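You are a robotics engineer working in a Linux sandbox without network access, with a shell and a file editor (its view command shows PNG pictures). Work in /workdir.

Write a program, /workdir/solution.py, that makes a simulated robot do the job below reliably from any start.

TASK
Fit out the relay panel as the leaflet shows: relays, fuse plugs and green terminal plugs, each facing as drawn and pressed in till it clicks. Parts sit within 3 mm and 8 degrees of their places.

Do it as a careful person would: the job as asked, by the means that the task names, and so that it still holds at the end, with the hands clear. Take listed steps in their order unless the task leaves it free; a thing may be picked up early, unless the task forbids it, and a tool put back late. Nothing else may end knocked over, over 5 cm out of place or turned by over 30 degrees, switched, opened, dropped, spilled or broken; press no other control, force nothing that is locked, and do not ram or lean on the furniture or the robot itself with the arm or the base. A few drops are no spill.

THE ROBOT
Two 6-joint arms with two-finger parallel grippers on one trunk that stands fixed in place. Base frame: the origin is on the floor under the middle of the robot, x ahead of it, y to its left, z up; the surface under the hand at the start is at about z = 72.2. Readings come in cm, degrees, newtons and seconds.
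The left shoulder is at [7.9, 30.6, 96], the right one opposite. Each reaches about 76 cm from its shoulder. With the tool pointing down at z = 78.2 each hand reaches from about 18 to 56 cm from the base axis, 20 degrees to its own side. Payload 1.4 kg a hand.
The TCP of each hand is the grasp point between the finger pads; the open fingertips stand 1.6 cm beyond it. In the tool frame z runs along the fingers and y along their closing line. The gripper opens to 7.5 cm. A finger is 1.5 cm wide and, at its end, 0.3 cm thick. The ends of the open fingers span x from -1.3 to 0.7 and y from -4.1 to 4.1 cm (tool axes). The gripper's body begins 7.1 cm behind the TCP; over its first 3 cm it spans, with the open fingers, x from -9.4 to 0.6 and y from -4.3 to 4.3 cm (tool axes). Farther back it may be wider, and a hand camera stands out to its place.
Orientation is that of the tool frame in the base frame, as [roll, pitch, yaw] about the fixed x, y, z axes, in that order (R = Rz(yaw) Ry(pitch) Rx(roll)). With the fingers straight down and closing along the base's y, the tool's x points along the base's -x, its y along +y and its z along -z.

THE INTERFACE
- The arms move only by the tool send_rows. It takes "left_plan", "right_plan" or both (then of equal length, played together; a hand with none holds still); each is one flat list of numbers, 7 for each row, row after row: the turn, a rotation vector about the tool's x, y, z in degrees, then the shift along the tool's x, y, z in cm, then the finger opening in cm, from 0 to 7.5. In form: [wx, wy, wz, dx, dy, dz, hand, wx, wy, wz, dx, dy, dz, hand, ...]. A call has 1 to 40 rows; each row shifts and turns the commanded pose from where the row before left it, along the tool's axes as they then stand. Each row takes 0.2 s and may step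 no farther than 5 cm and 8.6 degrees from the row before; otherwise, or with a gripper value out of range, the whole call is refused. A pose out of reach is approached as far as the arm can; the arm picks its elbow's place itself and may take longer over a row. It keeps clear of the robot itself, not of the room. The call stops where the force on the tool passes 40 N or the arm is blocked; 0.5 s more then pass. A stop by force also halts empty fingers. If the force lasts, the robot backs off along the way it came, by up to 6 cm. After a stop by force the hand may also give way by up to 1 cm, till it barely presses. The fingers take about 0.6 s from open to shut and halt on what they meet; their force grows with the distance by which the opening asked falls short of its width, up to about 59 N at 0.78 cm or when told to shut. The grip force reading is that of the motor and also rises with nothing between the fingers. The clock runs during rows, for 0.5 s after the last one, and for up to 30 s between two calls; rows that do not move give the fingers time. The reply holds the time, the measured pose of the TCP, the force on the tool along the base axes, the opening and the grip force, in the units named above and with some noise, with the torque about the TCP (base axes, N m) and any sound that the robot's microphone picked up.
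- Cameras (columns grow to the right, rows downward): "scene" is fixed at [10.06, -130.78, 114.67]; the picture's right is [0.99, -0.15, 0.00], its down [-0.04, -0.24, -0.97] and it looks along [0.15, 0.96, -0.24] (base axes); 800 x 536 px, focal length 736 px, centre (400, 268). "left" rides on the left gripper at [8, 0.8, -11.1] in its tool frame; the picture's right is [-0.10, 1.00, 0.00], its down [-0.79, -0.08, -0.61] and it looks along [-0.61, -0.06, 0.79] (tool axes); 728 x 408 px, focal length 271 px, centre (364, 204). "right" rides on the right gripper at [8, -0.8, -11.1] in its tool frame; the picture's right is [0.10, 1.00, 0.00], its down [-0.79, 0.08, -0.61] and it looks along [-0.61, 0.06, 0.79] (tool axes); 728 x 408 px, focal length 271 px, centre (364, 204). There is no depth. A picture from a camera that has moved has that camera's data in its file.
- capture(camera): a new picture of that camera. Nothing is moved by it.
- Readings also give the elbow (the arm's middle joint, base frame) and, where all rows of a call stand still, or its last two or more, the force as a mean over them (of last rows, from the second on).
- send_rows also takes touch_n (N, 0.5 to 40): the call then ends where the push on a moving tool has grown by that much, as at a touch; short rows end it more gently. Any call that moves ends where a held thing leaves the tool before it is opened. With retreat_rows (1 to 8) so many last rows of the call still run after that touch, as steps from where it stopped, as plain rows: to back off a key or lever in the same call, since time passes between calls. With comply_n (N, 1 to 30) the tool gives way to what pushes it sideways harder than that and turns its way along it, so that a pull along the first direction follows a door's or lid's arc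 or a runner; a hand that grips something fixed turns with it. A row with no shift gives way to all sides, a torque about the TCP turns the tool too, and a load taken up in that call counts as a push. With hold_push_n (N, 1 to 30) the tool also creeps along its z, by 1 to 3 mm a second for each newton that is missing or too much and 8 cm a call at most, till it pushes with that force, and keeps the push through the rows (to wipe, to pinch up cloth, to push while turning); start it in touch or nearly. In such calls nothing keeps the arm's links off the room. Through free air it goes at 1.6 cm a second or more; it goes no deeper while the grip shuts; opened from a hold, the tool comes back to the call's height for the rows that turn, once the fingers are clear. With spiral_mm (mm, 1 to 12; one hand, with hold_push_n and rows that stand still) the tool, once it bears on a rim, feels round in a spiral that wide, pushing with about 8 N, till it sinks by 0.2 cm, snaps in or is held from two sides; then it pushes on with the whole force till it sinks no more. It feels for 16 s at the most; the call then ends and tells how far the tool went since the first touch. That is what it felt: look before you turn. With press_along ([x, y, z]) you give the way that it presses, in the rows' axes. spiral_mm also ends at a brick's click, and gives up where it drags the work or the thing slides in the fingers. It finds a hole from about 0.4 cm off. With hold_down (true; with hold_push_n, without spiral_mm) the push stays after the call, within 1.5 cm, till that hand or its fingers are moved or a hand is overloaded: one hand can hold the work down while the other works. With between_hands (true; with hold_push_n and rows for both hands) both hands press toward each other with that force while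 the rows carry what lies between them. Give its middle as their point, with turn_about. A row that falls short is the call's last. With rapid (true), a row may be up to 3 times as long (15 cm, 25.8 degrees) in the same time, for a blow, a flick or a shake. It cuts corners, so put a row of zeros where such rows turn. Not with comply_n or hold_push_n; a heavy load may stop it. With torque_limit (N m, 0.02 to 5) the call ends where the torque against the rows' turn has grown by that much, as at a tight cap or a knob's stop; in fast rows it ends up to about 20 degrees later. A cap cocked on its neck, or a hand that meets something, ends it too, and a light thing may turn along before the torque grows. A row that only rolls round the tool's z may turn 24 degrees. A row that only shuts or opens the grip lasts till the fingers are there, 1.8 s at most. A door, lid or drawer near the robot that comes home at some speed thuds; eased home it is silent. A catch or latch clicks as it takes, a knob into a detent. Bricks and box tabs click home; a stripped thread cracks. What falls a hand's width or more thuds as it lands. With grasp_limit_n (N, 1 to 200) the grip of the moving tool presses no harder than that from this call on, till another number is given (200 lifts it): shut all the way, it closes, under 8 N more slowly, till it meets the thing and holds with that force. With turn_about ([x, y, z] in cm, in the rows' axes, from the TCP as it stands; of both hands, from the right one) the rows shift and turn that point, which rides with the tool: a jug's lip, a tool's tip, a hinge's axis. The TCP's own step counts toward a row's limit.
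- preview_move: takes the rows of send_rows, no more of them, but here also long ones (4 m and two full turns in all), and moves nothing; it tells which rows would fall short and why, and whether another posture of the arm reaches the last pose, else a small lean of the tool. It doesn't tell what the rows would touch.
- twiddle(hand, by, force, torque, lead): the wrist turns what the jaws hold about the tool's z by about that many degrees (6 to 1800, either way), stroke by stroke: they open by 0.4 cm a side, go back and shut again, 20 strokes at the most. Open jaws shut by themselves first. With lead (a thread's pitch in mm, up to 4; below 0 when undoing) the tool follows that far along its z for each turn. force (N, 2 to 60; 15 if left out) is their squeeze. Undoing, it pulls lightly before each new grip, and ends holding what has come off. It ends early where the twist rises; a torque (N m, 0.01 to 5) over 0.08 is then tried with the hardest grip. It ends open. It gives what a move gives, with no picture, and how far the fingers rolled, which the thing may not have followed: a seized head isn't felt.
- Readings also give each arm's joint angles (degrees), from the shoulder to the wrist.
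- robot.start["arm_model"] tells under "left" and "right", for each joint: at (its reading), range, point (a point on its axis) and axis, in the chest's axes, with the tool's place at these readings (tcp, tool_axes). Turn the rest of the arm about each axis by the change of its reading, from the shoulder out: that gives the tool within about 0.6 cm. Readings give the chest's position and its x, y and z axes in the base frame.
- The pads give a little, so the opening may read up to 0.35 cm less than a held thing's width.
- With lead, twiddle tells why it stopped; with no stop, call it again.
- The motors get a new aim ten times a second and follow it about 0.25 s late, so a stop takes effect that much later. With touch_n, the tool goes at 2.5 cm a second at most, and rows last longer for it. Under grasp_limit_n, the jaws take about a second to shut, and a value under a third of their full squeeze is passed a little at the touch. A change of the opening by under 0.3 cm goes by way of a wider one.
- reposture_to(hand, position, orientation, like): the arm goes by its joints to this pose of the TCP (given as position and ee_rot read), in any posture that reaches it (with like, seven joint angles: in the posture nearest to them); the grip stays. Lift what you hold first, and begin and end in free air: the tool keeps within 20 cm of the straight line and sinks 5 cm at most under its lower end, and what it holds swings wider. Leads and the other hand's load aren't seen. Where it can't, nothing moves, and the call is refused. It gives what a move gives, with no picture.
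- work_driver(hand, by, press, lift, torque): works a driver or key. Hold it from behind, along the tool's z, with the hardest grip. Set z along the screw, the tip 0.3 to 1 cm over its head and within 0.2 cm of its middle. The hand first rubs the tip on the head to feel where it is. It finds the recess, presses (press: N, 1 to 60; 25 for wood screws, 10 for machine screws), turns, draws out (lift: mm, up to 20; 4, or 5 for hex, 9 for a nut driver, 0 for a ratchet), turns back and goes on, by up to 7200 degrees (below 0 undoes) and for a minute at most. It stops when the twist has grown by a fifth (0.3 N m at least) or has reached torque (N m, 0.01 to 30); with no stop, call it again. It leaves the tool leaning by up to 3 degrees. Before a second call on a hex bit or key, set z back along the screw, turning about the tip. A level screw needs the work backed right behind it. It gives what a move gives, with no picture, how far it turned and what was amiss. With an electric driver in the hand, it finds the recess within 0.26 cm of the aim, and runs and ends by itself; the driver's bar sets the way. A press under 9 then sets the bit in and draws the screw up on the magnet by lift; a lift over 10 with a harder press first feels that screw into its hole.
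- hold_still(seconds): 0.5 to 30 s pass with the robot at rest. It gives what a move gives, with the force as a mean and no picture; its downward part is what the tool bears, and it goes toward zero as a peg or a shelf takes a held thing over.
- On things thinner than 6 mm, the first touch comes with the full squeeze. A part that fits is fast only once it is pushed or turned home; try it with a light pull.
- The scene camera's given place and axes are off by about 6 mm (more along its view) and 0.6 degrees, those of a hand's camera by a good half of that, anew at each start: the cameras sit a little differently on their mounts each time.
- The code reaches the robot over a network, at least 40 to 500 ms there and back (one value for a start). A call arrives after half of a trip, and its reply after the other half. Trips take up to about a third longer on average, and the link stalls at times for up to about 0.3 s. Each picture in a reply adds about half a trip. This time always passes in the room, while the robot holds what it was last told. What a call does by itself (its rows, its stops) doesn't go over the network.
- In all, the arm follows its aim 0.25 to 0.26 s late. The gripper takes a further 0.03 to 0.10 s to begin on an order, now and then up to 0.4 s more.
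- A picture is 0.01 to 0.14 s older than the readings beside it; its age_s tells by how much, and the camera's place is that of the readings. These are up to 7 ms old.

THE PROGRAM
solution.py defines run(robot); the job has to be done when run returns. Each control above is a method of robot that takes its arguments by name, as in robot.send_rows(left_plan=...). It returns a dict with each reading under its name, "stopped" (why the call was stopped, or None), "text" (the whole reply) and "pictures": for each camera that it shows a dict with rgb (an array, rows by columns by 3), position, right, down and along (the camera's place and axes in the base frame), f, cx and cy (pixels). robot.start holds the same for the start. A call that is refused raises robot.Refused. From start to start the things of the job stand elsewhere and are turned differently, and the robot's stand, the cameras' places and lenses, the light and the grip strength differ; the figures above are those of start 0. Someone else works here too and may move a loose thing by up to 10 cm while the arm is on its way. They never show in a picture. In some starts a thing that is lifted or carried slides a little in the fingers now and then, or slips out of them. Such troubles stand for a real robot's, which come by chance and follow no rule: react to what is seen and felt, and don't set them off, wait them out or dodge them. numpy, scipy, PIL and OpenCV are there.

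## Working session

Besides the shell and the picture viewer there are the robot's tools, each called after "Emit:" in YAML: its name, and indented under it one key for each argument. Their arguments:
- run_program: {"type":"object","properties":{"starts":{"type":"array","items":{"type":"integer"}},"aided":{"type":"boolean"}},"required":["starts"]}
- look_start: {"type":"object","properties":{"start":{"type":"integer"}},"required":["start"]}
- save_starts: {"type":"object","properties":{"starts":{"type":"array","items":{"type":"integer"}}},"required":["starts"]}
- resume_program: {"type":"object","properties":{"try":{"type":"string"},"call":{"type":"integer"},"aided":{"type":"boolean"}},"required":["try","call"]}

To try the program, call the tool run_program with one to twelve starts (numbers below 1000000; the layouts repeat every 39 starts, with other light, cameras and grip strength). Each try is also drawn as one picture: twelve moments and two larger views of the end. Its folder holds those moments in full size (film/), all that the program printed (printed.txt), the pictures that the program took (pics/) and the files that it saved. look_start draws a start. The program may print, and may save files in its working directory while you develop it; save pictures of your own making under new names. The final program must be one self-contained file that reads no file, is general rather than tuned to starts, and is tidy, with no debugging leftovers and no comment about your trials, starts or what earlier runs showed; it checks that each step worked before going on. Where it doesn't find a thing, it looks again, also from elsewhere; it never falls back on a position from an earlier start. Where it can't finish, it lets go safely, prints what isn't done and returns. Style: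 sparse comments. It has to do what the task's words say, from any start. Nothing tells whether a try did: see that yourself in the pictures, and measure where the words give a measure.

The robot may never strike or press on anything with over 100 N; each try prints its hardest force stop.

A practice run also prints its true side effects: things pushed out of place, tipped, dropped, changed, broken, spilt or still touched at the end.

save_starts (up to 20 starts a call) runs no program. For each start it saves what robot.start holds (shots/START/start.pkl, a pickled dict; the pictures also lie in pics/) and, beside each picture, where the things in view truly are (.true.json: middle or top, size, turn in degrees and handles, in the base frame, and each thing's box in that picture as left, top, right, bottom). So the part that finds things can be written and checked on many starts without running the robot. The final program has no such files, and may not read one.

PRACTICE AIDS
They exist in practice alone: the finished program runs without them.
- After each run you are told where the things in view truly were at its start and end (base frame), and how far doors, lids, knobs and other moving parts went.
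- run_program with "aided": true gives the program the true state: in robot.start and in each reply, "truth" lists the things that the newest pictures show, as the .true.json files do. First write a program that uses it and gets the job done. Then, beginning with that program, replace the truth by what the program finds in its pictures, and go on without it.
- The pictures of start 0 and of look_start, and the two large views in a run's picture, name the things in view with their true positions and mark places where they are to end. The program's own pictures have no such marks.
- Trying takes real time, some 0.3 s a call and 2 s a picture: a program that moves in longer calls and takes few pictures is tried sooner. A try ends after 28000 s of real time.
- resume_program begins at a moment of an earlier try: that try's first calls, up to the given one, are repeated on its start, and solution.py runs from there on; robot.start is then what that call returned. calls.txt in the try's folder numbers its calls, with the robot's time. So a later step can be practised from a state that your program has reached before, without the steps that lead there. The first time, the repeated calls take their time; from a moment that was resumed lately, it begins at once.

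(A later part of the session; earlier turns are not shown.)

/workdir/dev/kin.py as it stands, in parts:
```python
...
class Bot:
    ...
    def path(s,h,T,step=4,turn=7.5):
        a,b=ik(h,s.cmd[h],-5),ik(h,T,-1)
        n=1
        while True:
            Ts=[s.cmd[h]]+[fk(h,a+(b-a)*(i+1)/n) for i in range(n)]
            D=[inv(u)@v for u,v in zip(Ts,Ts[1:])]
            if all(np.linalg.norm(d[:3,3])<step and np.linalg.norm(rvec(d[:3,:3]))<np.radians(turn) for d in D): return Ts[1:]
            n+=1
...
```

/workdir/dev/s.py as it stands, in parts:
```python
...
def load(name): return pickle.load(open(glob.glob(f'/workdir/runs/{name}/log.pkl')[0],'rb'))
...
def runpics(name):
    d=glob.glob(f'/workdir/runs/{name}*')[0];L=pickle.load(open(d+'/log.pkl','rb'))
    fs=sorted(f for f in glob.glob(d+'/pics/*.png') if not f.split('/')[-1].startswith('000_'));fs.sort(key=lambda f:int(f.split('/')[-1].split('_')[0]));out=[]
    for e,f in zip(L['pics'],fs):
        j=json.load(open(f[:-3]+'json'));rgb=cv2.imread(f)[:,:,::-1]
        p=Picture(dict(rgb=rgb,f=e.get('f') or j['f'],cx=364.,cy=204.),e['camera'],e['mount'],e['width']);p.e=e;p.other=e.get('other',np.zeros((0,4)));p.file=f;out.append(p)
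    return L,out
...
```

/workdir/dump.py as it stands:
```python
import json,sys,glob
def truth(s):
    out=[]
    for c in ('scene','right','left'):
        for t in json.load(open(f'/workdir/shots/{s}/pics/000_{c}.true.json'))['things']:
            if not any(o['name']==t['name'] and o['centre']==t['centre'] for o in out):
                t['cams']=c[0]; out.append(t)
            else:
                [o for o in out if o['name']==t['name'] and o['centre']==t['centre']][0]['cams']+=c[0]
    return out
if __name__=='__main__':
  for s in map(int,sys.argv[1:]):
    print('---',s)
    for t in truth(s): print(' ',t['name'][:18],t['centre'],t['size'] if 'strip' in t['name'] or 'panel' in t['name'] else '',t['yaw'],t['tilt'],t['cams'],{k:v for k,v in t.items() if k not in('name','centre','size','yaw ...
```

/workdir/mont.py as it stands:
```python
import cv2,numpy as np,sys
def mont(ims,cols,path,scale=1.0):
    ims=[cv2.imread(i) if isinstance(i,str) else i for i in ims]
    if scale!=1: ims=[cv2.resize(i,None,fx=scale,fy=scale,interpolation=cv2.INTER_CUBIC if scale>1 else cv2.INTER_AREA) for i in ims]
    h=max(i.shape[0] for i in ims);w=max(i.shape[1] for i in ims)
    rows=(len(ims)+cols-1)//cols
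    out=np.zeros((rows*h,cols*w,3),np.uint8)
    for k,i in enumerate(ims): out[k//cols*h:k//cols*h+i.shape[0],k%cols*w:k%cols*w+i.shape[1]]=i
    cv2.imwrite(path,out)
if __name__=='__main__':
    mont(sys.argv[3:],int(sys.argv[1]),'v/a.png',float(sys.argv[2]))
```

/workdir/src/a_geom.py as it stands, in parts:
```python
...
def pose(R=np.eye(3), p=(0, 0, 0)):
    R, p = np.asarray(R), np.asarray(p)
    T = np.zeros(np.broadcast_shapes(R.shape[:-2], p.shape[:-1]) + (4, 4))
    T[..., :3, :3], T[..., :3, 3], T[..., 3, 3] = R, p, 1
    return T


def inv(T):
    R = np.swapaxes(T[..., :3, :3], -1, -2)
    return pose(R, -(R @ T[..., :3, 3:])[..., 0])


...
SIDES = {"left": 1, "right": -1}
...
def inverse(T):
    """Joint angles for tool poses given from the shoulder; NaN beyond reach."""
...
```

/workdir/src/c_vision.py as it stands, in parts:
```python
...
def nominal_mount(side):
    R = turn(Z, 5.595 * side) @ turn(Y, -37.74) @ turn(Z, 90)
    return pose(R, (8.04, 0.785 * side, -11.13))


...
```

```bash
cd /workdir && export OPENBLAS_NUM_THREADS=1; cat runs/019_start204/pics/039_left.json | tr -d ' \n'; echo; cat > /tmp/t.py <<'E'
import sys;sys.path[:0]=['/workdir/dev']
from s import *
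for n in('019_start204','019_start150','019_start13','019_start105','019_start236','017_start0'):
  L,P=runpics(n);M={}
  for i,p in enumerate(P):
    j=json.load(open(p.file[:-3]+'json'));h=p.e['h'];C=pose(np.array([j['right'],j['down'],j['along']]).T,np.array(j['position'])-(6,30*SIDES[h],96))
    d=np.degrees(inverse(C@inv(nominal_mount(SIDES[h])))-p.e['q'])
    if abs(d).max()>.25 or i==0:print(n,i,d.round(2),j.get('age_s'))
print([c for c in L['calls'] if c['call']=='capture'][0]['r'])
E
python3 /tmp/t.py
```

```text
{"position":[44.58,12.16,96.44],"right":[0.0203,0.8823,-0.4703],"down":[0.7543,0.2952,0.5864],"along":[0.6562,-0.3667,-0.6595],"f":271.2,"cx":364.0,"cy":204.0,"age_s":0.037}
019_start204 0 [-0.09 -0.07 -0.02 -0.02 -0.04 -0.12] 0.031
019_start204 6 [-0.15 -0.2   0.01  0.11  0.01 -0.27] 0.037
019_start204 13 [ 0.01  0.08 -0.06 -0.27 -0.03 -0.01] 0.025
019_start204 15 [-0.04  0.03  0.14 -0.54  0.05 -0.24] 0.052
019_start204 17 [-0.01  0.03  0.34 -0.15 -0.02 -0.03] 0.037
019_start204 25 [ 0.14 -0.24  0.21  0.03 -0.27  0.14] 0.037
019_start204 28 [-0.09 -0.34  0.5  -0.22 -0.   -0.21] 0.05
019_start204 31 [ 0.01  0.02  0.04 -0.33  0.08 -0.02] 0.028
019_start204 33 [-0.02 -0.03  0.44 -0.19 -0.15 -0.05] 0.028
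019_start150 0 [ 0.09  0.06 -0.05  0.02 -0.12  0.05] 0.026
019_start150 7 [-0.02  0.25 -0.34  0.12 -0.15  0.01] 0.043
019_start150 8 [ 0.02  0.25 -0.42  0.19 -0.13 -0.05] 0.025
019_start150 9 [ 0.07  0.18 -0.36  0.1  -0.05 -0.01] 0.03
019_start150 16 [ 0.01 -0.    0.16 -0.36 -0.06 -0.03] 0.023
019_start150 17 [ 0.02 -0.43  0.84 -0.27 -0.   -0.05] 0.028
019_start150 19 [ 0.04  0.51 -1.12  0.66 -0.08  0.02] 0.029
019_start150 21 [-0.07  0.17 -0.32  0.17 -0.05 -0.21] 0.041
019_start150 22 [-0.02  0.44 -1.    0.6  -0.14  0.09] 0.023
019_start150 23 [ 0.03  0.23 -0.55  0.32 -0.12 -0.09] 0.018
019_start150 24 [ 0.05  0.21 -0.37  0.12 -0.11  0.08] 0.027
019_start150 33 [ 0.02  0.23 -0.41  0.15 -0.14  0.02] 0.025
019_start150 34 [ 0.1   0.17 -0.43  0.18 -0.13  0.01] 0.034
019_start150 35 [ 0.1   0.21 -0.35  0.16 -0.14 -0.02] 0.024
019_start150 37 [ 0.03 -0.26  0.94 -0.37 -0.01 -0.01] 0.03
019_start150 38 [ 0.02 -0.08  0.28 -0.23 -0.06 -0.18] 0.027
019_start150 40 [-0.02 -0.02  0.19 -0.28 -0.04 -0.17] 0.036
019_start150 41 [ 0.02 -0.22  0.33 -0.23 -0.08  0.11] 0.048
019_start150 43 [-0.07  0.5  -1.02  0.57 -0.12  0.02] 0.036
019_start150 44 [-0.07  0.47 -0.89  0.42 -0.07 -0.21] 0.027
019_start150 45 [ 0.01  0.2  -0.41  0.16 -0.12  0.04] 0.049
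019_start150 46 [ 0.    0.17 -0.32  0.13 -0.01 -0.24] 0.029
019_start150 47 [-0.03  0.25 -0.45  0.29 -0.14 -0.19] 0.048
019_start150 48 [-0.    0.35 -0.66  0.35 -0.03  0.05] 0.021
019_start150 50 [ 0.07 -0.06  0.15 -0.26  0.02 -0.03] 0.048
019_start150 52 [ 0.06 -0.12  0.35 -0.09 -0.15 -0.1 ] 0.041
019_start150 54 [ 0.05  0.27 -0.56  0.34  0.02 -0.03] 0.025
019_start150 55 [ 0.05  0.21 -0.4   0.22 -0.21  0.02] 0.026
019_start150 58 [-0.02  0.1  -0.24  0.28 -0.14  0.01] 0.029
019_start150 60 [ 0.02  0.5  -1.09  0.62 -0.11 -0.11] 0.037
019_start150 61 [ 0.01  0.32 -0.77  0.42 -0.11  0.1 ] 0.034
019_start150 62 [ 0.04  0.48 -0.97  0.54 -0.12 -0.12] 0.046
019_start150 63 [ 0.02  0.26 -0.53  0.34 -0.13 -0.01] 0.028
019_start150 64 [ 0.04  0.68 -1.49  0.84 -0.12  0.08] 0.045
019_start150 65 [ 0.05  0.63 -1.38  0.76 -0.13  0.1 ] 0.031
019_start150 66 [ 0.01  0.15 -0.35  0.14 -0.2   0.07] 0.019
019_start150 67 [ 0.08  0.22 -0.49  0.25 -0.15  0.  ] 0.029
019_start150 68 [ 0.01  0.33 -0.63  0.37 -0.14 -0.11] 0.024
019_start150 69 [ 0.    0.16 -0.33  0.17 -0.1   0.08] 0.049
019_start150 70 [-0.02  0.12 -0.34  0.22 -0.08  0.  ] 0.033
019_start150 71 [-0.05  0.09 -0.3   0.2  -0.14 -0.01] 0.038
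019_start13 0 [-0.07  0.08 -0.04  0.03 -0.05  0.05] 0.103
019_start13 12 [ 0.03 -0.02  0.04  0.01 -0.1   0.29] 0.113
019_start13 14 [ 0.06  0.21 -0.4   0.16 -0.13 -0.01] 0.102
019_start13 15 [ 0.06  0.19  0.01 -0.25 -0.33  0.07] 0.127
019_start13 16 [-0.02  0.26 -0.42  0.37 -0.15  0.25] 0.119
019_start13 17 [ 0.04  0.12 -0.25  0.12 -0.06  0.25] 0.106
019_start13 18 [-0.06  0.06 -0.19  0.25  0.02 -0.11] 0.124
019_start13 19 [ 0.02 -0.1   0.06  0.31 -0.1   0.23] 0.113
019_start13 26 [-0.01  0.26 -0.42  0.12 -0.06  0.04] 0.103
019_start13 27 [-0.03  0.18 -0.36  0.22 -0.11  0.08] 0.131
019_start13 28 [-0.02  0.17 -0.33  0.32 -0.04 -0.05] 0.101
019_start13 31 [ 0.01  0.89 -1.92  1.01 -0.11  0.04] 0.101
019_start13 32 [-0.01  0.37 -0.67  0.57 -0.08 -0.08] 0.103
019_start13 33 [ 0.    0.43 -0.84  0.49 -0.13  0.12] 0.13
019_start13 46 [-0.24 -0.18  0.02  0.29 -0.09 -0.03] 0.109
019_start13 47 [-0.05 -0.07  0.    0.34 -0.13  0.11] 0.113
019_start105 0 [-0.03 -0.02 -0.02  0.1  -0.06  0.06] 0.063
019_start105 6 [ 0.27  0.05 -0.11  0.15 -0.09  0.37] 0.07
019_start105 7 [ 0.15  0.2  -0.32  0.14 -0.07  0.28] 0.061
019_start105 8 [ 0.15  0.12 -0.35  0.24 -0.09  0.24] 0.077
019_start105 15 [-0.03 -0.13  0.33 -0.25 -0.08  0.21] 0.088
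019_start105 18 [ 0.05  0.2  -0.51  0.45 -0.06  0.32] 0.076
019_start105 19 [ 0.17 -0.   -0.21  0.14  0.1   0.32] 0.087
019_start105 20 [ 0.04  0.17 -0.43  0.32 -0.04 -0.04] 0.064
019_start105 21 [ 0.02  0.35 -0.67  0.47 -0.03  0.26] 0.082
019_start105 22 [ 0.15  0.   -0.17  0.17 -0.02  0.28] 0.093
019_start105 23 [ 0.22  0.08 -0.27  0.07 -0.12  0.21] 0.08
019_start105 29 [ 0.02 -0.08  0.07  0.1  -0.14  0.27] 0.079
019_start105 33 [ 0.14  0.08 -0.26  0.27 -0.04  0.08] 0.085
019_start105 34 [ 0.11 -0.2   0.33 -0.13  0.08  0.12] 0.089
019_start105 35 [ 0.33 -0.06 -0.02 -0.07 -0.02  0.42] 0.065
019_start105 37 [ 0.25 -0.29  0.03  0.18 -0.05  0.31] 0.079
019_start105 38 [ 0.12 -0.14  0.08  0.14 -0.08  0.3 ] 0.091
019_start105 39 [ 0.17 -0.16  0.12 -0.01  0.04  0.31] 0.084
019_start105 41 [ 0.18 -0.04 -0.07  0.07 -0.05  0.39] 0.068
019_start105 42 [ 0.24 -0.3   0.15  0.06  0.13  0.27] 0.07
019_start105 43 [ 0.32 -0.13 -0.07  0.45 -0.01  0.51] 0.063
019_start105 45 [ 0.25 -0.23  0.13 -0.01  0.04  0.33] 0.069
019_start105 46 [ 0.21 -0.18  0.12  0.11 -0.16  0.48] 0.086
019_start236 0 [-0.03  0.03  0.1  -0.13  0.09  0.22] 0.029
019_start236 6 [-0.24  0.05 -0.1   0.08  0.11 -0.37] 0.017
019_start236 13 [-0.02 -0.05  0.19 -0.46  0.14 -0.25] 0.034
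019_start236 21 [-0.07 -0.04 -0.04  0.02  0.08  0.29] 0.039
019_start236 23 [-0.06 -0.1   0.19 -0.27 -0.04  0.02] 0.019
019_start236 33 [-0.03  0.12 -0.16  0.02  0.04  0.27] 0.019
019_start236 35 [-0.06 -0.02  0.07 -0.04  0.28 -0.23] 0.028
019_start236 42 [-0.11 -0.15  0.3  -0.32  0.11 -0.14] 0.035
019_start236 44 [-0.08 -0.07  0.21 -0.25 -0.07 -0.02] 0.03
019_start236 46 [-0.08 -0.03  0.1  -0.05  0.38 -0.32] 0.019
017_start0 0 [ 0.02  0.09 -0.02 -0.05 -0.12  0.14] 0.046
017_start0 6 [ 0.17  0.23 -0.31  0.1  -0.14  0.25] 0.049
017_start0 7 [-0.11  0.26 -0.3   0.11 -0.08  0.08] 0.055
017_start0 8 [-0.03  0.15 -0.3   0.19 -0.11  0.09] 0.052
017_start0 9 [ 0.06  0.18 -0.37  0.15 -0.14  0.08] 0.025
017_start0 10 [ 0.04  0.28 -0.46  0.2  -0.09  0.08] 0.04
017_start0 11 [ 0.14  0.14 -0.31  0.1  -0.16  0.28] 0.045
017_start0 13 [ 0.   -0.32  0.63 -0.47 -0.03  0.18] 0.039
017_start0 17 [ 0.01 -0.09  0.17 -0.28 -0.08  0.04] 0.025
017_start0 18 [ 0.19  0.2  -0.27 -0.   -0.2   0.19] 0.048
017_start0 19 [ 0.08  0.17 -0.34  0.18 -0.18  0.15] 0.049
017_start0 20 [-0.18  0.18 -0.32  0.22 -0.04 -0.19] 0.052
017_start0 21 [-0.02  0.33 -0.61  0.41  0.02  0.2 ] 0.047
017_start0 22 [ 0.04  0.08 -0.46  0.32 -0.11  0.25] 0.029
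017_start0 23 [-0.09  0.16 -0.38  0.32 -0.12 -0.02] 0.028
017_start0 30 [-0.06  0.55 -1.22  0.7  -0.07 -0.08] 0.029
017_start0 31 [-0.   -0.09  0.27 -0.29 -0.1   0.06] 0.046
017_start0 37 [-0.11  0.17 -0.32  0.21  0.03 -0.07] 0.03
017_start0 38 [-0.16  0.15 -0.34  0.27 -0.05 -0.05] 0.043
017_start0 39 [-0.09  0.12 -0.27  0.31 -0.09  0.02] 0.028
017_start0 40 [-0.02  0.25 -0.53  0.3  -0.1   0.06] 0.047
017_start0 41 [-0.02  0.19 -0.39  0.23 -0.12  0.04] 0.055
017_start0 51 [-0.11  0.23 -0.58  0.4  -0.05  0.01] 0.027
017_start0 52 [-0.11  0.16 -0.35  0.29 -0.03 -0.04] 0.033
017_start0 53 [-0.04  0.25 -0.49  0.32 -0.07  0.04] 0.041
017_start0 54 [-0.01  0.15 -0.38  0.33 -0.08  0.05] 0.024
017_start0 55 [-0.03  0.15 -0.41  0.31 -0.08  0.01] 0.056
017_start0 56 [-0.06  0.16 -0.39  0.25 -0.08 -0.01] 0.054
017_start0 58 [ 0.04 -0.19  0.21 -0.12 -0.02  0.33] 0.053
017_start0 61 [ 0.07  0.06 -0.04 -0.04 -0.1   0.39] 0.029
017_start0 65 [-0.1   0.36 -0.78  0.31 -0.06 -0.06] 0.029
017_start0 67 [-0.08  0.16 -0.3   0.2  -0.08  0.04] 0.042
017_start0 69 [-0.11  0.2  -0.45  0.38  0.02  0.02] 0.054
017_start0 78 [ 0.21  0.19 -0.18 -0.01 -0.17  0.26] 0.048
017_start0 79 [-0.1   0.24 -0.37  0.19 -0.06  0.  ] 0.044
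017_start0 80 [-0.    0.29 -0.51  0.28 -0.11  0.05] 0.051
017_start0 81 [ 0.07  0.19 -0.32  0.13 -0.06  0.05] 0.024
017_start0 82 [ 0.05  0.33 -0.49  0.16 -0.15  0.14] 0.029
017_start0 83 [ 0.12  0.14 -0.25  0.09 -0.13  0.26] 0.034
017_start0 85 [-0.12  0.19 -0.43  0.27  0.01 -0.01] 0.034
017_start0 87 [-0.09  0.22 -0.47  0.38  0.03  0.04] 0.046
017_start0 89 [-0.08  0.26 -0.57  0.46 -0.04  0.05] 0.039
017_start0 91 [-0.06  0.07 -0.26  0.22 -0.01  0.12] 0.038
017_start0 92 [-0.07  0.13 -0.38  0.45 -0.05  0.08] 0.053
017_start0 93 [-0.03  0.2  -0.48  0.28 -0.15  0.09] 0.034
017_start0 94 [-0.06  0.26 -0.6   0.43 -0.06  0.05] 0.034
017_start0 95 [-0.02  0.14 -0.29  0.15 -0.16  0.08] 0.025
017_start0 97 [ 0.01 -0.03 -0.17  0.28 -0.12  0.14] 0.029
017_start0 103 [ 0.04 -0.08  0.22 -0.33 -0.08  0.12] 0.031
017_start0 105 [ 0.05 -0.14  0.26 -0.22 -0.1   0.12] 0.051
017_start0 106 [ 0.19 -0.02 -0.19  0.14 -0.18  0.39] 0.036
017_start0 107 [ 0.11 -0.25  0.08  0.08  0.01  0.34] 0.029
017_start0 108 [ 0.13 -0.26  0.1   0.01  0.04  0.25] 0.035
017_start0 109 [-0.01  0.07 -0.38  0.28 -0.15  0.14] 0.039
017_start0 110 [-0.05  0.06 -0.16 -0.16 -0.08 -0.25] 0.05
017_start0 112 [-0.03  0.09 -0.35  0.32 -0.13 -0.02] 0.038
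017_start0 116 [ 0.08  0.18 -0.37  0.18 -0.17  0.14] 0.033
017_start0 118 [ 0.05  0.14 -0.47  0.43 -0.17  0.12] 0.034
017_start0 119 [ 0.11 -0.   -0.22  0.06 -0.02  0.26] 0.042
017_start0 120 [ 0.03  0.1  -0.33  0.21 -0.16  0.09] 0.025
017_start0 121 [ 0.09  0.02 -0.26  0.2  -0.16  0.2 ] 0.054
017_start0 122 [-0.03  0.12 -0.38  0.11 -0.03  0.11] 0.044
017_start0 123 [ 0.05 -0.15  0.12 -0.31 -0.09  0.25] 0.025
017_start0 124 [ 0.04 -0.14  0.17 -0.32  0.02  0.16] 0.033
017_start0 125 [ 0.02  0.16 -0.36  0.14 -0.11  0.11] 0.039
017_start0 127 [ 0.08 -0.12  0.14 -0.3  -0.13  0.26] 0.027
017_start0 128 [ 0.06 -0.06  0.12 -0.34 -0.1   0.26] 0.051
017_start0 129 [ 0.03  0.01 -0.21 -0.02 -0.1   0.32] 0.023
017_start0 130 [ 0.08 -0.1   0.16 -0.28 -0.12  0.18] 0.032
017_start0 133 [ 0.08  0.12 -0.29  0.03 -0.09  0.18] 0.043
017_start0 134 [ 0.12 -0.12  0.01  0.05 -0.06  0.28] 0.031
017_start0 135 [ 0.07  0.15 -0.36  0.18 -0.12 -0.02] 0.038
017_start0 136 [ 0.07  0.11 -0.42  0.29 -0.13  0.2 ] 0.031
017_start0 137 [ 0.05  0.01 -0.27  0.17 -0.06  0.15] 0.042
017_start0 142 [ 0.02 -0.11  0.25 -0.27 -0.17  0.1 ] 0.044
017_start0 143 [-0.   -0.17  0.36 -0.26 -0.14  0.06] 0.04
017_start0 144 [ 0.06  0.28 -0.55  0.23 -0.1   0.01] 0.053
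017_start0 145 [ 0.05  0.21 -0.56  0.35 -0.18  0.16] 0.041
017_start0 146 [ 0.04  0.25 -0.62  0.43 -0.09  0.09] 0.029
017_start0 147 [ 0.05  0.22 -0.46  0.24 -0.09  0.05] 0.032
017_start0 148 [ 0.08  0.28 -0.54  0.25 -0.18  0.18] 0.027
017_start0 149 [-0.04  0.38 -0.85  0.61 -0.15  0.12] 0.05
017_start0 150 [ 0.07  0.37 -0.85  0.48 -0.07  0.21] 0.04
017_start0 151 [ 0.07  0.25 -0.42  0.13 -0.16  0.1 ] 0.053
017_start0 152 [ 0.03  0.28 -0.6   0.47 -0.08  0.08] 0.046
017_start0 153 [ 0.11 -0.28 -0.04 -0.19  0.06  0.55] 0.04
017_start0 154 [ 0.   -0.14  0.26 -0.27 -0.12  0.12] 0.055
017_start0 156 [ 0.09 -0.13 -0.04 -0.19  0.05  0.46] 0.049
{'stopped': None, 'text': 'taken', 'taken': ''}
```

```bash
cd /workdir && wc -l src/*.py && cat build.py && cat src/a_geom.py src/b_models.py src/c_vision.py
```

```text
  153 src/a_geom.py
  105 src/b_models.py
  264 src/c_vision.py
  258 src/d_parts.py
  112 src/e_calib.py
  155 src/f_arm.py
  107 src/g_space.py
  303 src/h_world.py
  210 src/i_plan.py
  247 src/j_skills.py
   67 src/k_main.py
 1981 total
import glob,sys
def source(extra=()):
    return '\n\n'.join(open(f).read().strip('\n')+'\n' for f in sorted(glob.glob('/workdir/src/*.py'))+list(extra))
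if __name__=='__main__':
    s=source(sys.argv[1:]);compile(s,'solution.py','exec');open('/workdir/solution.py','w').write(s);print(s.count('\n'),'lines')
"""Fits out the relay panel: relays, then fuse plugs, then terminal plugs. Lengths are in cm."""
from copy import copy
from functools import lru_cache
from itertools import product

import cv2
import numpy as np
from scipy.spatial.transform import Rotation

# ---------------------------------------------------------------- geometry

X, Y, Z = np.eye(3)


def rot(vector):
    vector = np.asarray(vector, float)
    return Rotation.from_rotvec(vector.reshape(-1, 3)).as_matrix().reshape(vector.shape + (3,))


def turn(axis, degrees):
    return rot(np.multiply.outer(np.radians(degrees), axis))


def rotvec(R):
    return Rotation.from_matrix(R[..., :3, :3]).as_rotvec()


def length(v):
    return np.linalg.norm(v, axis=-1)


def unit(v):
    return v / (length(v)[..., None] + 1e-12)


def pose(R=np.eye(3), p=(0, 0, 0)):
    R, p = np.asarray(R), np.asarray(p)
    T = np.zeros(np.broadcast_shapes(R.shape[:-2], p.shape[:-1]) + (4, 4))
    T[..., :3, :3], T[..., :3, 3], T[..., 3, 3] = R, p, 1
    return T


def inv(T):
    R = np.swapaxes(T[..., :3, :3], -1, -2)
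    return pose(R, -(R @ T[..., :3, 3:])[..., 0])


def apply(T, points):
    points = np.asarray(points, float)
    if points.ndim == 1:
        return T[..., :3, :3] @ points + T[..., :3, 3]
    return points @ np.swapaxes(T[..., :3, :3], -1, -2) + T[..., None, :3, 3]


def shifted(T, v):
    return pose(T[..., :3, :3], T[..., :3, 3] + v)


def nudged(T, twist):
    return T @ pose(rot(twist[..., :3]), twist[..., 3:])


def twist_between(A, B):
    D = inv(A) @ B
    return np.concatenate([rotvec(D), D[..., :3, 3]], -1)


def angle_between(A, B):
    return np.degrees(length(twist_between(A, B)[..., :3]))


def grid(*axes):
    return np.stack(np.meshgrid(*axes, indexing="ij"), -1).reshape(-1, len(axes)).astype(float)


def stiffness(degrees, cm):
    """Information matrix of a twist with these standard deviations."""
    return np.diag(np.r_[np.radians(degrees) * np.ones(3), cm * np.ones(3)] ** -2)


# ---------------------------------------------------------------- arm kinematics

SIDES = {"left": 1, "right": -1}
TABLE = 72.2
DOWN = np.diag([-1.0, 1, -1])
LINKS = np.array([[0, 0, 0], [2, 0, 0], [0, 0, 26.4], [24.5, 0, 6], [7.4, 0, 0], [0, 0, 0]])
AXES = np.array([Z, Y, Y, Y, Z, X])
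FLANGE = pose(turn(Y, 90), (16.625, 0, -4.4))
LOWER = np.radians([-120, -60, -68, -88, -88, -118])
UPPER = np.radians([120, 118, 85, 88, 88, 118])
MASSES = np.array([0, 1.47, 0.98, 0.47, 0.4, 0.65])
CENTRES = np.array([[0, 0, 0], [0, 0, 13], [12, 0, 5.4], [6, 0, 0], [3.5, 0, 0], [7, 0, 0]])


def link_frames(q):
    F = pose(rot(q[..., None] * AXES), LINKS)
    for j in range(1, 6):
        F[..., j, :, :] = F[..., j - 1, :, :] @ F[..., j, :, :]
    return F


def forward(q):
    return link_frames(q)[..., 5, :, :] @ FLANGE


def inverse(T):
    """Joint angles for tool poses given from the shoulder; NaN beyond reach."""
    R = T[..., :3, :3]
    w = T[..., :3, 3] - 4.4 * R[..., 0] - 16.625 * R[..., 2]
    q1 = np.arctan2(w[..., 1], w[..., 0])
    c, s = np.cos(q1)[..., None], np.sin(q1)[..., None]
    ahead, across = c * R[..., 0, :] + s * R[..., 1, :], c * R[..., 1, :] - s * R[..., 0, :]
    q5 = np.arcsin(across[..., 2].clip(-1, 1))
    q6 = np.arctan2(across[..., 0], across[..., 1])
    pitch = np.arctan2(-R[..., 2, 2], ahead[..., 2])
    a = np.hypot(w[..., 0], w[..., 1]) - 2 - 7.4 * np.cos(pitch)
    b = w[..., 2] + 7.4 * np.sin(pitch)
    upper, fore = 26.4, np.hypot(24.5, 6)
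    with np.errstate(invalid="ignore"):
        bend = np.arccos((a * a + b * b - upper ** 2 - fore ** 2) / (2 * upper * fore))
    q2 = np.arctan2(a, b) - np.arctan2(fore * np.sin(bend), upper + fore * np.cos(bend))
    q3 = bend - np.arctan2(24.5, 6)
    return np.stack([q1, q2, q3, pitch - q2 - q3, q5, q6], -1)


def leeway(q):
    """Degrees left to the nearest joint limit."""
    return np.nan_to_num(np.degrees(np.minimum(q - LOWER, UPPER - q).min(-1)), nan=-99)


def spare_reach(q):
    return np.nan_to_num(51.6 * (1 - np.cos((q[..., 2] + np.arctan2(24.5, 6)) / 2)))


def joint_axes(q):
    F = link_frames(q)
    return (F[..., :3, :3] @ AXES[..., None])[..., 0], F[..., :3, 3]


def gravity_torque(q):
    axes, origins = joint_axes(q)
    centres = (link_frames(q)[..., :3, :3] @ CENTRES[..., None])[..., 0] + origins
    beyond = np.triu(np.ones((6, 6))) * MASSES
    levers = beyond @ centres - beyond.sum(1)[:, None] * origins
    return (np.cross(levers, -0.0981 * Z) * axes).sum(-1)


def jacobian(q, T):
    """Twist of the frame T (given from the shoulder), in its own axes, for each joint."""
    axes, origins = joint_axes(q)
    R = T[..., :3, :3]
    columns = np.concatenate([axes @ R, np.cross(axes, T[..., None, :3, 3] - origins) @ R], -1)
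    return np.swapaxes(columns, -1, -2)
# ---------------------------------------------------------------- models, built of boxes

MAT, PLATE, BLACK, HOLE, WHITE, BOARD, GREEN, BODY, METAL, SCREW, PRINT = range(11)
TO_FEATURE = np.array([[0.3, 0.45, 0.15], [0.7, -0.7, 0], [0, -0.5, 0.5]], np.float32).T
LOOKS = np.array([(25, 120, 105), (170, 165, 160), (50, 48, 48), (12, 12, 12), (225, 220, 210),
                  (45, 85, 48), (85, 175, 75)]) @ TO_FEATURE
FILM = 0.004
FOOT = 0.8


def box(material, x, half_x, y, half_y, z0, z1=None):
    z1 = z0 + FILM if z1 is None else z1
    return material, [[x - half_x, y - half_y, z0], [x + half_x, y + half_y, z1]]


class Shape:
    def __init__(self, boxes, step):
        self.materials = np.array([m for m, _ in boxes] + [MAT])
        self.boxes = np.array([b for _, b in boxes], float)
        self.corners = np.array([grid(*b.T) for b in self.boxes])
        points, directions, owners = [], [], []
        for (k, (low, high)), axis in product(enumerate(self.boxes), range(3)):
            size = high - low
            if size[axis] < 0.3:
                continue
            count = max(1, int(size[axis] / step))
            values = [(a, b) if b - a > 0.05 else ((a + b) / 2,) for a, b in zip(low, high)]
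            values[axis] = low[axis] + size[axis] * (np.arange(count) + 0.5) / count
            points.append(grid(*values))
            directions += [np.eye(3)[axis]] * len(points[-1])
            owners += [k] * len(points[-1])
        self.points, self.directions, self.owners = np.vstack(points), np.array(directions), np.array(owners)

    def as_seen(self, which, eye):
        return self.points[which]

    def cast(self, origin, rays):
        """The box that each ray meets first (-1 for none), how far on, and the axis of the face."""
        slope = (1 / np.where(rays == 0, 1e-9, rays)).astype(np.float32).T[:, :, None]
        low, high = (self.boxes - origin).astype(np.float32).transpose(1, 2, 0)[:, :, None]
        a, b = slope * low, slope * high
        entry = np.minimum(a, b)
        near = entry.max(0)
        near[(near > np.maximum(a, b).min(0)) | (near < 0)] = np.inf
        first, rows = near.argmin(1), np.arange(len(rays))
        reach = near[rows, first]
        return np.where(np.isfinite(reach), first, -1), reach, entry[:, rows, first].argmax(0)


class Kind(Shape):
    """A part. Its origin is under its body, z points to its head and -y to its front."""

    def __init__(self, name, size, rounding, details):
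        self.name, self.size, self.rounding = name, np.array(size), rounding
        self.centre = Z * size[2] / 2
        self.bounds = np.array([[-size[0] / 2, -size[1] / 2, -FOOT], [size[0] / 2, size[1] / 2, size[2]]])
        super().__init__(details, 0.16)

    def as_seen(self, which, eye):
        """Edge points, moved to where the rounded body shows its outline or its crease."""
        points, directions = self.points[which], self.directions[which]
        outward = np.sign(points - self.boxes[0].mean(0)) * (1 - directions)
        across = unit(np.cross(directions, points - eye))
        across *= np.sign((across * outward).sum(1))[:, None]
        normals = np.where((across * outward).min(1)[:, None] > -0.1, across, unit(outward))
        return points + self.rounding * (normals - outward) * (self.owners[which] == 0)[:, None]


def plug_kind(ways):
    half = ways * 0.254
    poles = (np.arange(ways) - (ways - 1) / 2) * 0.508
    return Kind(f"{ways} way plug", (2 * half, 1.6, 1.8), 0.08, [
        box(BODY, 0, half, 0, 0.8, 0, 1.8), box(BODY, 0, half - 0.057, 0.29, 0.31, -0.78, 0),
        *[box(SCREW, x, 0.17, -0.22, 0.17, 1.84) for x in poles],
        *[box(HOLE, x, 0.14, -0.8, FILM, 0.5, 0.79) for x in poles]])


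RELAY = Kind("relay", (2.2, 2.8, 3.5), 0.15, [
    box(BODY, 0, 1.1, 0, 1.4, 0.3, 3.5), box(BLACK, 0, 1.08, 0, 1.38, 0.02, 0.3),
    box(WHITE, 0, 0.61, -0.86, 0.31, 3.52), box(PRINT, 0, 0.92, 0.5, 0.4, 3.5), box(PRINT, 0, 0.9, -1.4, FILM, 1.1, 2.9),
    box(METAL, 0, 0.7, -0.7, 0.02, -FOOT, 0.02), box(METAL, 0, 0.5, 0.7, 0.02, -FOOT, 0.02)])
FUSE = Kind("fuse plug", (1.3, 3.0, 2.4), 0.12, [
    box(BODY, 0, 0.65, 0, 1.5, 0, 2.4), box(METAL, 0, 0.02, 0, 1.11, -FOOT, 0)])
PLUGS = {ways: plug_kind(ways) for ways in (3, 4, 5)}
KINDS = {"orange": [RELAY], "blue": [RELAY], "purple": [RELAY], "red": [FUSE], "yellow": [FUSE],
         "green": list(PLUGS.values())}


def panel_shape():
    boxes = [box(PLATE, 0, 12.5, 0, 8.5, 0.63, 0.78),
             box(PLATE, 4, 6.7, -4.2, 2.9, 1.73, 2.38), box(BOARD, 4, 6.5, -4.2, 2.7, 2.38, 2.5)]
    for x in (-9, -4.5, 0, 4.5, 9):
        boxes += [box(BLACK, x, 1.37, 4, 3.57, 1.6, 3), box(BLACK, x, 1.4, 4, 1.7, 3, 4),
                  box(WHITE, x, 1.02, 1.735, 0.375, 3),
                  box(HOLE, x, 1.05, 3.3, 0.22, 4), box(HOLE, x, 0.7, 4.7, 0.22, 4)]
    for x in (-9.2, -5.4):
        boxes += [box(PLATE, x, 0.87, -4.2, 3.17, 1.6, 2.7), box(PLATE, x, 0.9, -4.2, 1.8, 2.7, 3.7),
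                  box(BLACK, x, 0.12, -4.2, 1.15, 3.7)]
    for x, ways in ((-0.6, 3), (3.7, 5), (8.3, 4)):
        boxes += [box(GREEN, x, ways * 0.254 + 0.2, -4.2, 0.61, 2.5, 3.62),
                  box(GREEN, x, ways * 0.254, -3.42, 0.08, 3.62, 4)]
    return Shape(boxes, 0.45)


PANEL = panel_shape()
# ---------------------------------------------------------------- pictures

# Middle hue, half its spread, and least saturation.
HUES = {"mat": (171, 25, 0.22), "orange": (27, 12, 0.45), "blue": (219, 20, 0.35), "purple": (272, 26, 0.28),
        "red": (2, 12, 0.48), "yellow": (58, 18, 0.33), "green": (118, 26, 0.24), "pink": (345, 28, 0.12)}
# The rim of a finger as its own camera sees it: x, distance outward of the pad, z.
FINGER_RIM = np.array([
    [-5.197, 0.259, -3.605], [-3.992, 0.165, -2.346], [-1.884, 0.027, 0.036], [-0.52, 0.019, 1.561],
    [0.518, 0.024, 1.58], [0.602, 0.233, 1.583], [0.647, 0.293, 1.284], [0.622, 0.503, 0.184],
    [0.655, 0.737, -1.234], [0.654, 1.232, -2.41], [0.648, 2.109, -4.473], [0.73, 2.247, -5.075]])


def nominal_mount(side):
    R = turn(Z, 5.595 * side) @ turn(Y, -37.74) @ turn(Z, 90)
    return pose(R, (8.04, 0.785 * side, -11.13))


def finger_rims(width):
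    return [(FINGER_RIM + Y * width / 2) * (1, sign, 1) for sign in (1, -1)]


def ramp(x):
    return np.clip(x + 0.5, 0, 1)


def sample(image, uv, outside=0):
    u, v = np.moveaxis(np.floor(uv).astype(int), -1, 0)
    inside = (u >= 0) & (v >= 0) & (u < image.shape[1]) & (v < image.shape[0])
    values = image[v * inside, u * inside]
    return np.where(inside[..., None] if image.ndim == 3 else inside, values, outside)


class Colours:
    """The colours of a picture, balanced on the grey body of the gripper."""

    def __init__(self, raw):
        grey = raw[345:400, 280:450].mean((0, 1)) + 3
        self.raw, self.balance, self.classes = raw, (grey.mean() / grey).astype(np.float32), {}

    @lru_cache(4)
    def feature(self):
        return self.raw * self.balance @ TO_FEATURE

    @lru_cache(3)
    def hsv(self):
        return cv2.split(cv2.cvtColor(cv2.GaussianBlur(self.raw * self.balance, (0, 0), 0.6), cv2.COLOR_RGB2HSV))

    @lru_cache(18)
    def share(self, colour):
        """How far each pixel has this colour, from 0 to 1."""
        if colour not in self.classes:
            self.classes[colour] = (255 * self.classify(colour)).astype(np.uint8)
        return self.classes[colour] / np.float32(255)

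    def classify(self, colour):
        hue, saturation, value = self.hsv()

        def tone(middle, spread, least):
            off = 180 - np.abs(np.abs(hue - middle) - 180)
            return ramp((spread - off) / 10) * ramp((saturation - least) / 0.12) * ramp((saturation * value - 10) / 8)

        def around(share):
            return cv2.dilate(cv2.erode(share, np.ones((7, 7))), np.ones((71, 71)))

        if colour == "dark":
            return ramp((85 - value) / 40) * ramp((0.4 - saturation) / 0.2)
        if colour == "light":
            return ramp((value - 85) / 40) * ramp((0.25 - saturation) / 0.1) * (1 - self.share("pink"))
        if colour == "busy":
            light = cv2.GaussianBlur(self.feature()[..., 0], (0, 0), 0.7)
            return ramp(cv2.morphologyEx(light, cv2.MORPH_GRADIENT, np.ones((3, 3))) / (4 + 0.04 * light) - 1.2)
        if colour == "tinted":  # the sides of a blue relay mirror a pink strip
            pale = tone(262, 36, 0.22) * ramp((0.64 - saturation) / 0.1)
            return pale * around(self.share("pink")) * around(tone(*HUES["blue"]))
        share = tone(*HUES[colour])
        if colour in ("blue", "purple"):
            share = np.clip(share + self.share("tinted") * (1 if colour == "blue" else -1), 0, 1)
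        return share


class Picture:
    def __init__(self, data, camera, mount, width):
        self.f, self.centre = data["f"], np.array([data["cx"], data["cy"]])
        self.camera, self.width = camera, width
        self.raw = np.asarray(data["rgb"], np.uint8)
        colours = Colours(self.raw)
        self.feature, self.share = colours.feature, colours.share
        self.mask_hand(mount)

    def mask_hand(self, mount, fingers=True):
        self.clear = np.ones(self.raw.shape[:2], np.uint8)
        for rim in finger_rims(self.width) if fingers else ():
            finger = np.vstack([rim, rim[-1] * (1, 1, 1.2), rim[0] - (1.6, 0, 1.8)])
            cv2.fillPoly(self.clear, [self.project(finger, mount).astype(np.int32)], 0)
        self.clear = cv2.erode(self.clear, np.ones((7, 7)))
        rack = grid((-7.4, 0.8), (-self.width / 2 - 2.5, self.width / 2 + 2.5), (-5.4,))
        self.hide(np.vstack([rack, grid((-7.4, -1.5), (-5.6, 5.6), (-7, -13))]), mount)

    def copy(self):
        twin = copy(self)
        twin.clear = self.clear.copy()
        return twin

    def pixels(self, local):
        return local[..., :2] / np.maximum(local[..., 2:], 0.1) * self.f + self.centre

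    def project(self, points, camera=None):
        return self.pixels(apply(inv(self.camera if camera is None else camera), points))

    def rays(self, uv, camera=None):
        camera = self.camera if camera is None else camera
        return (uv - self.centre) / self.f @ camera[:3, :2].T + camera[:3, 2]

    def on_level(self, uv, z):
        rays = self.rays(uv)
        return self.camera[:3, 3] + rays * (z - self.camera[2, 3]) / np.minimum(rays[..., 2:], -1e-3)

    def hide(self, points, camera=None):
        local = apply(inv(self.camera if camera is None else camera), points)
        if local[:, 2].min() > 1:
            hull = cv2.convexHull(self.pixels(local).astype(np.int32))
            cv2.fillConvexPoly(self.clear, hull, 0)
            cv2.polylines(self.clear, [hull], True, 0, 5)

    def hide_balls(self, balls):
        for local, radius in zip(apply(inv(self.camera), balls[:, :3]), balls[:, 3] + 0.6):
            if local[2] > max(radius, 0.45 * length(local)):
                size = radius * self.f * length(local) / local[2] ** 2
                cv2.circle(self.clear, tuple(map(int, self.pixels(local))), int(size), 0, -1)

    def sees(self, points):
        return sample(self.clear, self.project(points)) > 0

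    def slopes(self, local, normals):
        """Pixels that points move along their normals for each cm in the camera's axes."""
        return np.c_[normals, -(normals * local[:, :2]).sum(1) / local[:, 2]] * self.f / local[:, 2:]


def normals_of(tangents):
    return unit(np.c_[tangents[:, 1], -tangents[:, 0]])


def find_edges(image, uv, normals, radius, contrast=None):
    """How far along each normal the best edge lies, and how strong it is."""
    steps = np.arange(-radius - 1.5, radius + 1.6, 0.5)
    line = (uv[:, None] + normals[:, None] * steps[:, None] - 0.5).astype(np.float32)
    aside = normals_of(normals).astype(np.float32)[:, None]
    values = sum(cv2.remap(image, line + aside * k, None, cv2.INTER_CUBIC, borderMode=cv2.BORDER_REPLICATE)
                 for k in (-1, 0, 1)).reshape(len(uv), len(steps), -1) / 3
    rise = values[:, 4:] + values[:, 3:-1] - values[:, 1:-3] - values[:, :-4]
    rise = length(rise) if contrast is None else (rise * contrast[:, None]).sum(-1)
    middle = rise[:, 1:-1]
    peaks = middle * ((middle >= rise[:, :-2]) & (middle >= rise[:, 2:]))
    best, rows = (peaks * np.exp(-0.5 * (steps[3:-3] / radius) ** 2)).argmax(1), np.arange(len(uv))
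    a, b, c = rise[rows, best], rise[rows, best + 1], rise[rows, best + 2]
    offset = steps[best + 3] + 0.25 * (a - c) / np.minimum(a - 2 * b + c, -1e-6)
    return offset.clip(-radius, radius), np.clip((peaks[rows, best] - 8) / 40, 0, 1)


def camera_terms(picture, local, normals, offset, weight):
    """Normal equations for the camera twist that brings points onto the edges found."""
    slopes = picture.slopes(local, normals)
    J = -np.c_[np.cross(local, slopes), slopes]
    return J.T @ (J * weight[:, None]), J.T @ (weight * offset)


def fit_mount(pictures, side):
    """Where the camera sits on the tool, from the outline of the fingers."""
    nominal = mount = nominal_mount(side)
    prior = stiffness(0.2, np.array([0.2, 0.2, 0.4]))
    values = [picture.raw.max(2).astype(np.float32) for picture in pictures]
    knots = np.arange(len(FINGER_RIM))
    places = np.arange(0.1, knots[-1], 0.2)
    for radius in (12, 8, 5, 3, 2, 2):
        H, g = prior.copy(), -prior @ twist_between(nominal, mount)
        for picture, value in zip(pictures, values):
            for sign, rim in zip((1, -1), finger_rims(picture.width)):
                local, further = [apply(inv(mount), np.array([np.interp(places + d, knots, c) for c in rim.T]).T)
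                                  for d in (0, 0.01)]
                uv = picture.pixels(local)
                normals = sign * normals_of(picture.pixels(further) - uv)
                offset, weight = find_edges(value, uv, normals, radius, np.ones((len(uv), 1)))
                terms = camera_terms(picture, local, normals, offset, weight / (1 + (3 * offset / radius) ** 2))
                H, g = H + terms[0] / len(pictures), g + terms[1] / len(pictures)
        mount = nudged(mount, np.linalg.solve(H, g))
    return mount


def visible_edges(shape, picture, camera, masked=True):
    """Edge points of a shape that a camera (given in the shape's frame) sees, and what lies beside them."""
    points, directions, eye = shape.points, shape.directions, camera[:3, 3]
    uv = picture.project(points, camera)
    keep = (np.abs(uv - picture.centre) < picture.centre - 4).all(1) & ((points - eye) @ camera[:3, 2] > 2)
    if masked:
        keep &= sample(picture.clear, uv) > 0
    keep[keep] = shape.cast(eye, points[keep] - eye)[1] > 0.999
    uv = uv[keep]
    normals = normals_of(picture.project(points[keep] + 0.01 * directions[keep], camera) - uv)
    beside = uv + normals * np.array([-1.8, -0.15, 0.15, 1.8])[:, None, None]
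    boxes, _, faces = shape.cast(eye, picture.rays(beside.reshape(-1, 2), camera))
    return shape.as_seen(keep, eye), normals, shape.materials[boxes].reshape(4, -1), faces.reshape(4, -1)


def track_panel(picture, camera, expected, prior, radii):
    """Fits the camera (in the panel's frame) to the panel's edges: pose, information, edges, share that fit."""
    for radius in radii:
        points, normals, beside, _ = visible_edges(PANEL, picture, camera)
        keep = (beside[0] == beside[1]) & (beside[1] != beside[2]) & (beside[2] == beside[3])
        if keep.sum() < 40:
            return camera, np.zeros((6, 6)), 0, 0.0
        local, normals = apply(inv(camera), points[keep]), normals[keep]
        contrast = unit(LOOKS[beside[2, keep]] - LOOKS[beside[1, keep]])
        offset, strength = find_edges(picture.feature(), picture.pixels(local), normals, radius, contrast)
        H, g = camera_terms(picture, local, normals, offset, strength / (1 + (3 * offset / radius) ** 2))
        camera = nudged(camera, np.linalg.solve(H + prior, g - prior @ twist_between(expected, camera)))
    return camera, H, len(offset), np.mean((strength > 0.1) & (np.abs(offset) < 0.7))


def likeness(picture, swatches, placings):
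    """How well the colours of a thing, given as (colour, points, weight), agree at each placing."""
    total = 0
    for colour, points, weight in swatches:
        uv = picture.pixels(apply(inv(picture.camera) @ placings, points))
        total += weight * ((2 * sample(picture.share(colour), uv) - 1) * sample(picture.clear, uv)).mean(-1)
    return total


def flat_pose(x_y_yaw, z=TABLE):
    x, y, yaw = np.moveaxis(np.asarray(x_y_yaw, float), -1, 0)
    return pose(turn(Z, yaw), np.stack([x, y, np.full_like(x, z)], -1))


def climb(score, placing, spread, rounds=7):
    random = np.random.default_rng(0)
    for k in range(rounds):
        twists = random.normal(size=(300, 6)) * spread * 0.75 ** k
        values = score(nudged(placing, twists))
        placing = nudged(placing, twists[np.argsort(-values)[:8]].mean(0))
    return placing, values.max()


SOCKET_X = np.arange(-9, 9.1, 4.5)
PANEL_SWATCHES = [
    ("dark", grid(np.add.outer(SOCKET_X, (-0.7, 0.7)).ravel(), (2.8, 4, 5.2), (4,)), 2),
    ("green", grid(np.arange(-1.5, 10, 1.8), (-6, -4.2, -3), (2.5,)), 2),
    ("light", grid((-11.7, -9.2, -7.3, -5.4), (-7.6, -5, -2), (1.6,)), 1),
    ("mat", np.vstack([grid((-14, 14), (-6, 0, 6), (0,)), grid((-10, -5, 0, 5, 10), (-10, 11), (0,))]), 1)]


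def search_panel(picture, fitted):
    """Looks for the panel all over the table; gives what track_panel gives."""
    placings = flat_pose(grid(np.arange(22, 76, 2), np.arange(-28, 29, 2), np.arange(0, 360, 12)))
    values = likeness(picture, PANEL_SWATCHES, placings)
    results = []
    for _ in range(2):
        start = placings[values.argmax()]
        values[(length(placings[:, :3, 3] - start[:3, 3]) < 4) & (placings[:, :3, 0] @ start[:3, 0] > 0.9)] = -99
        placing, _ = climb(lambda T: likeness(picture, PANEL_SWATCHES, T), start, (0.01, 0.01, 0.08, 1, 1, 0.8))
        camera = inv(placing) @ picture.camera
        view = picture.copy()
        for corners in fitted:
            view.hide(corners, camera)
        results.append(track_panel(view, camera, camera, stiffness(2, 1.5), (12, 12, 9, 9, 6, 6, 4, 4, 3, 3, 2, 2)))
    return max(results, key=lambda result: result[3])
```

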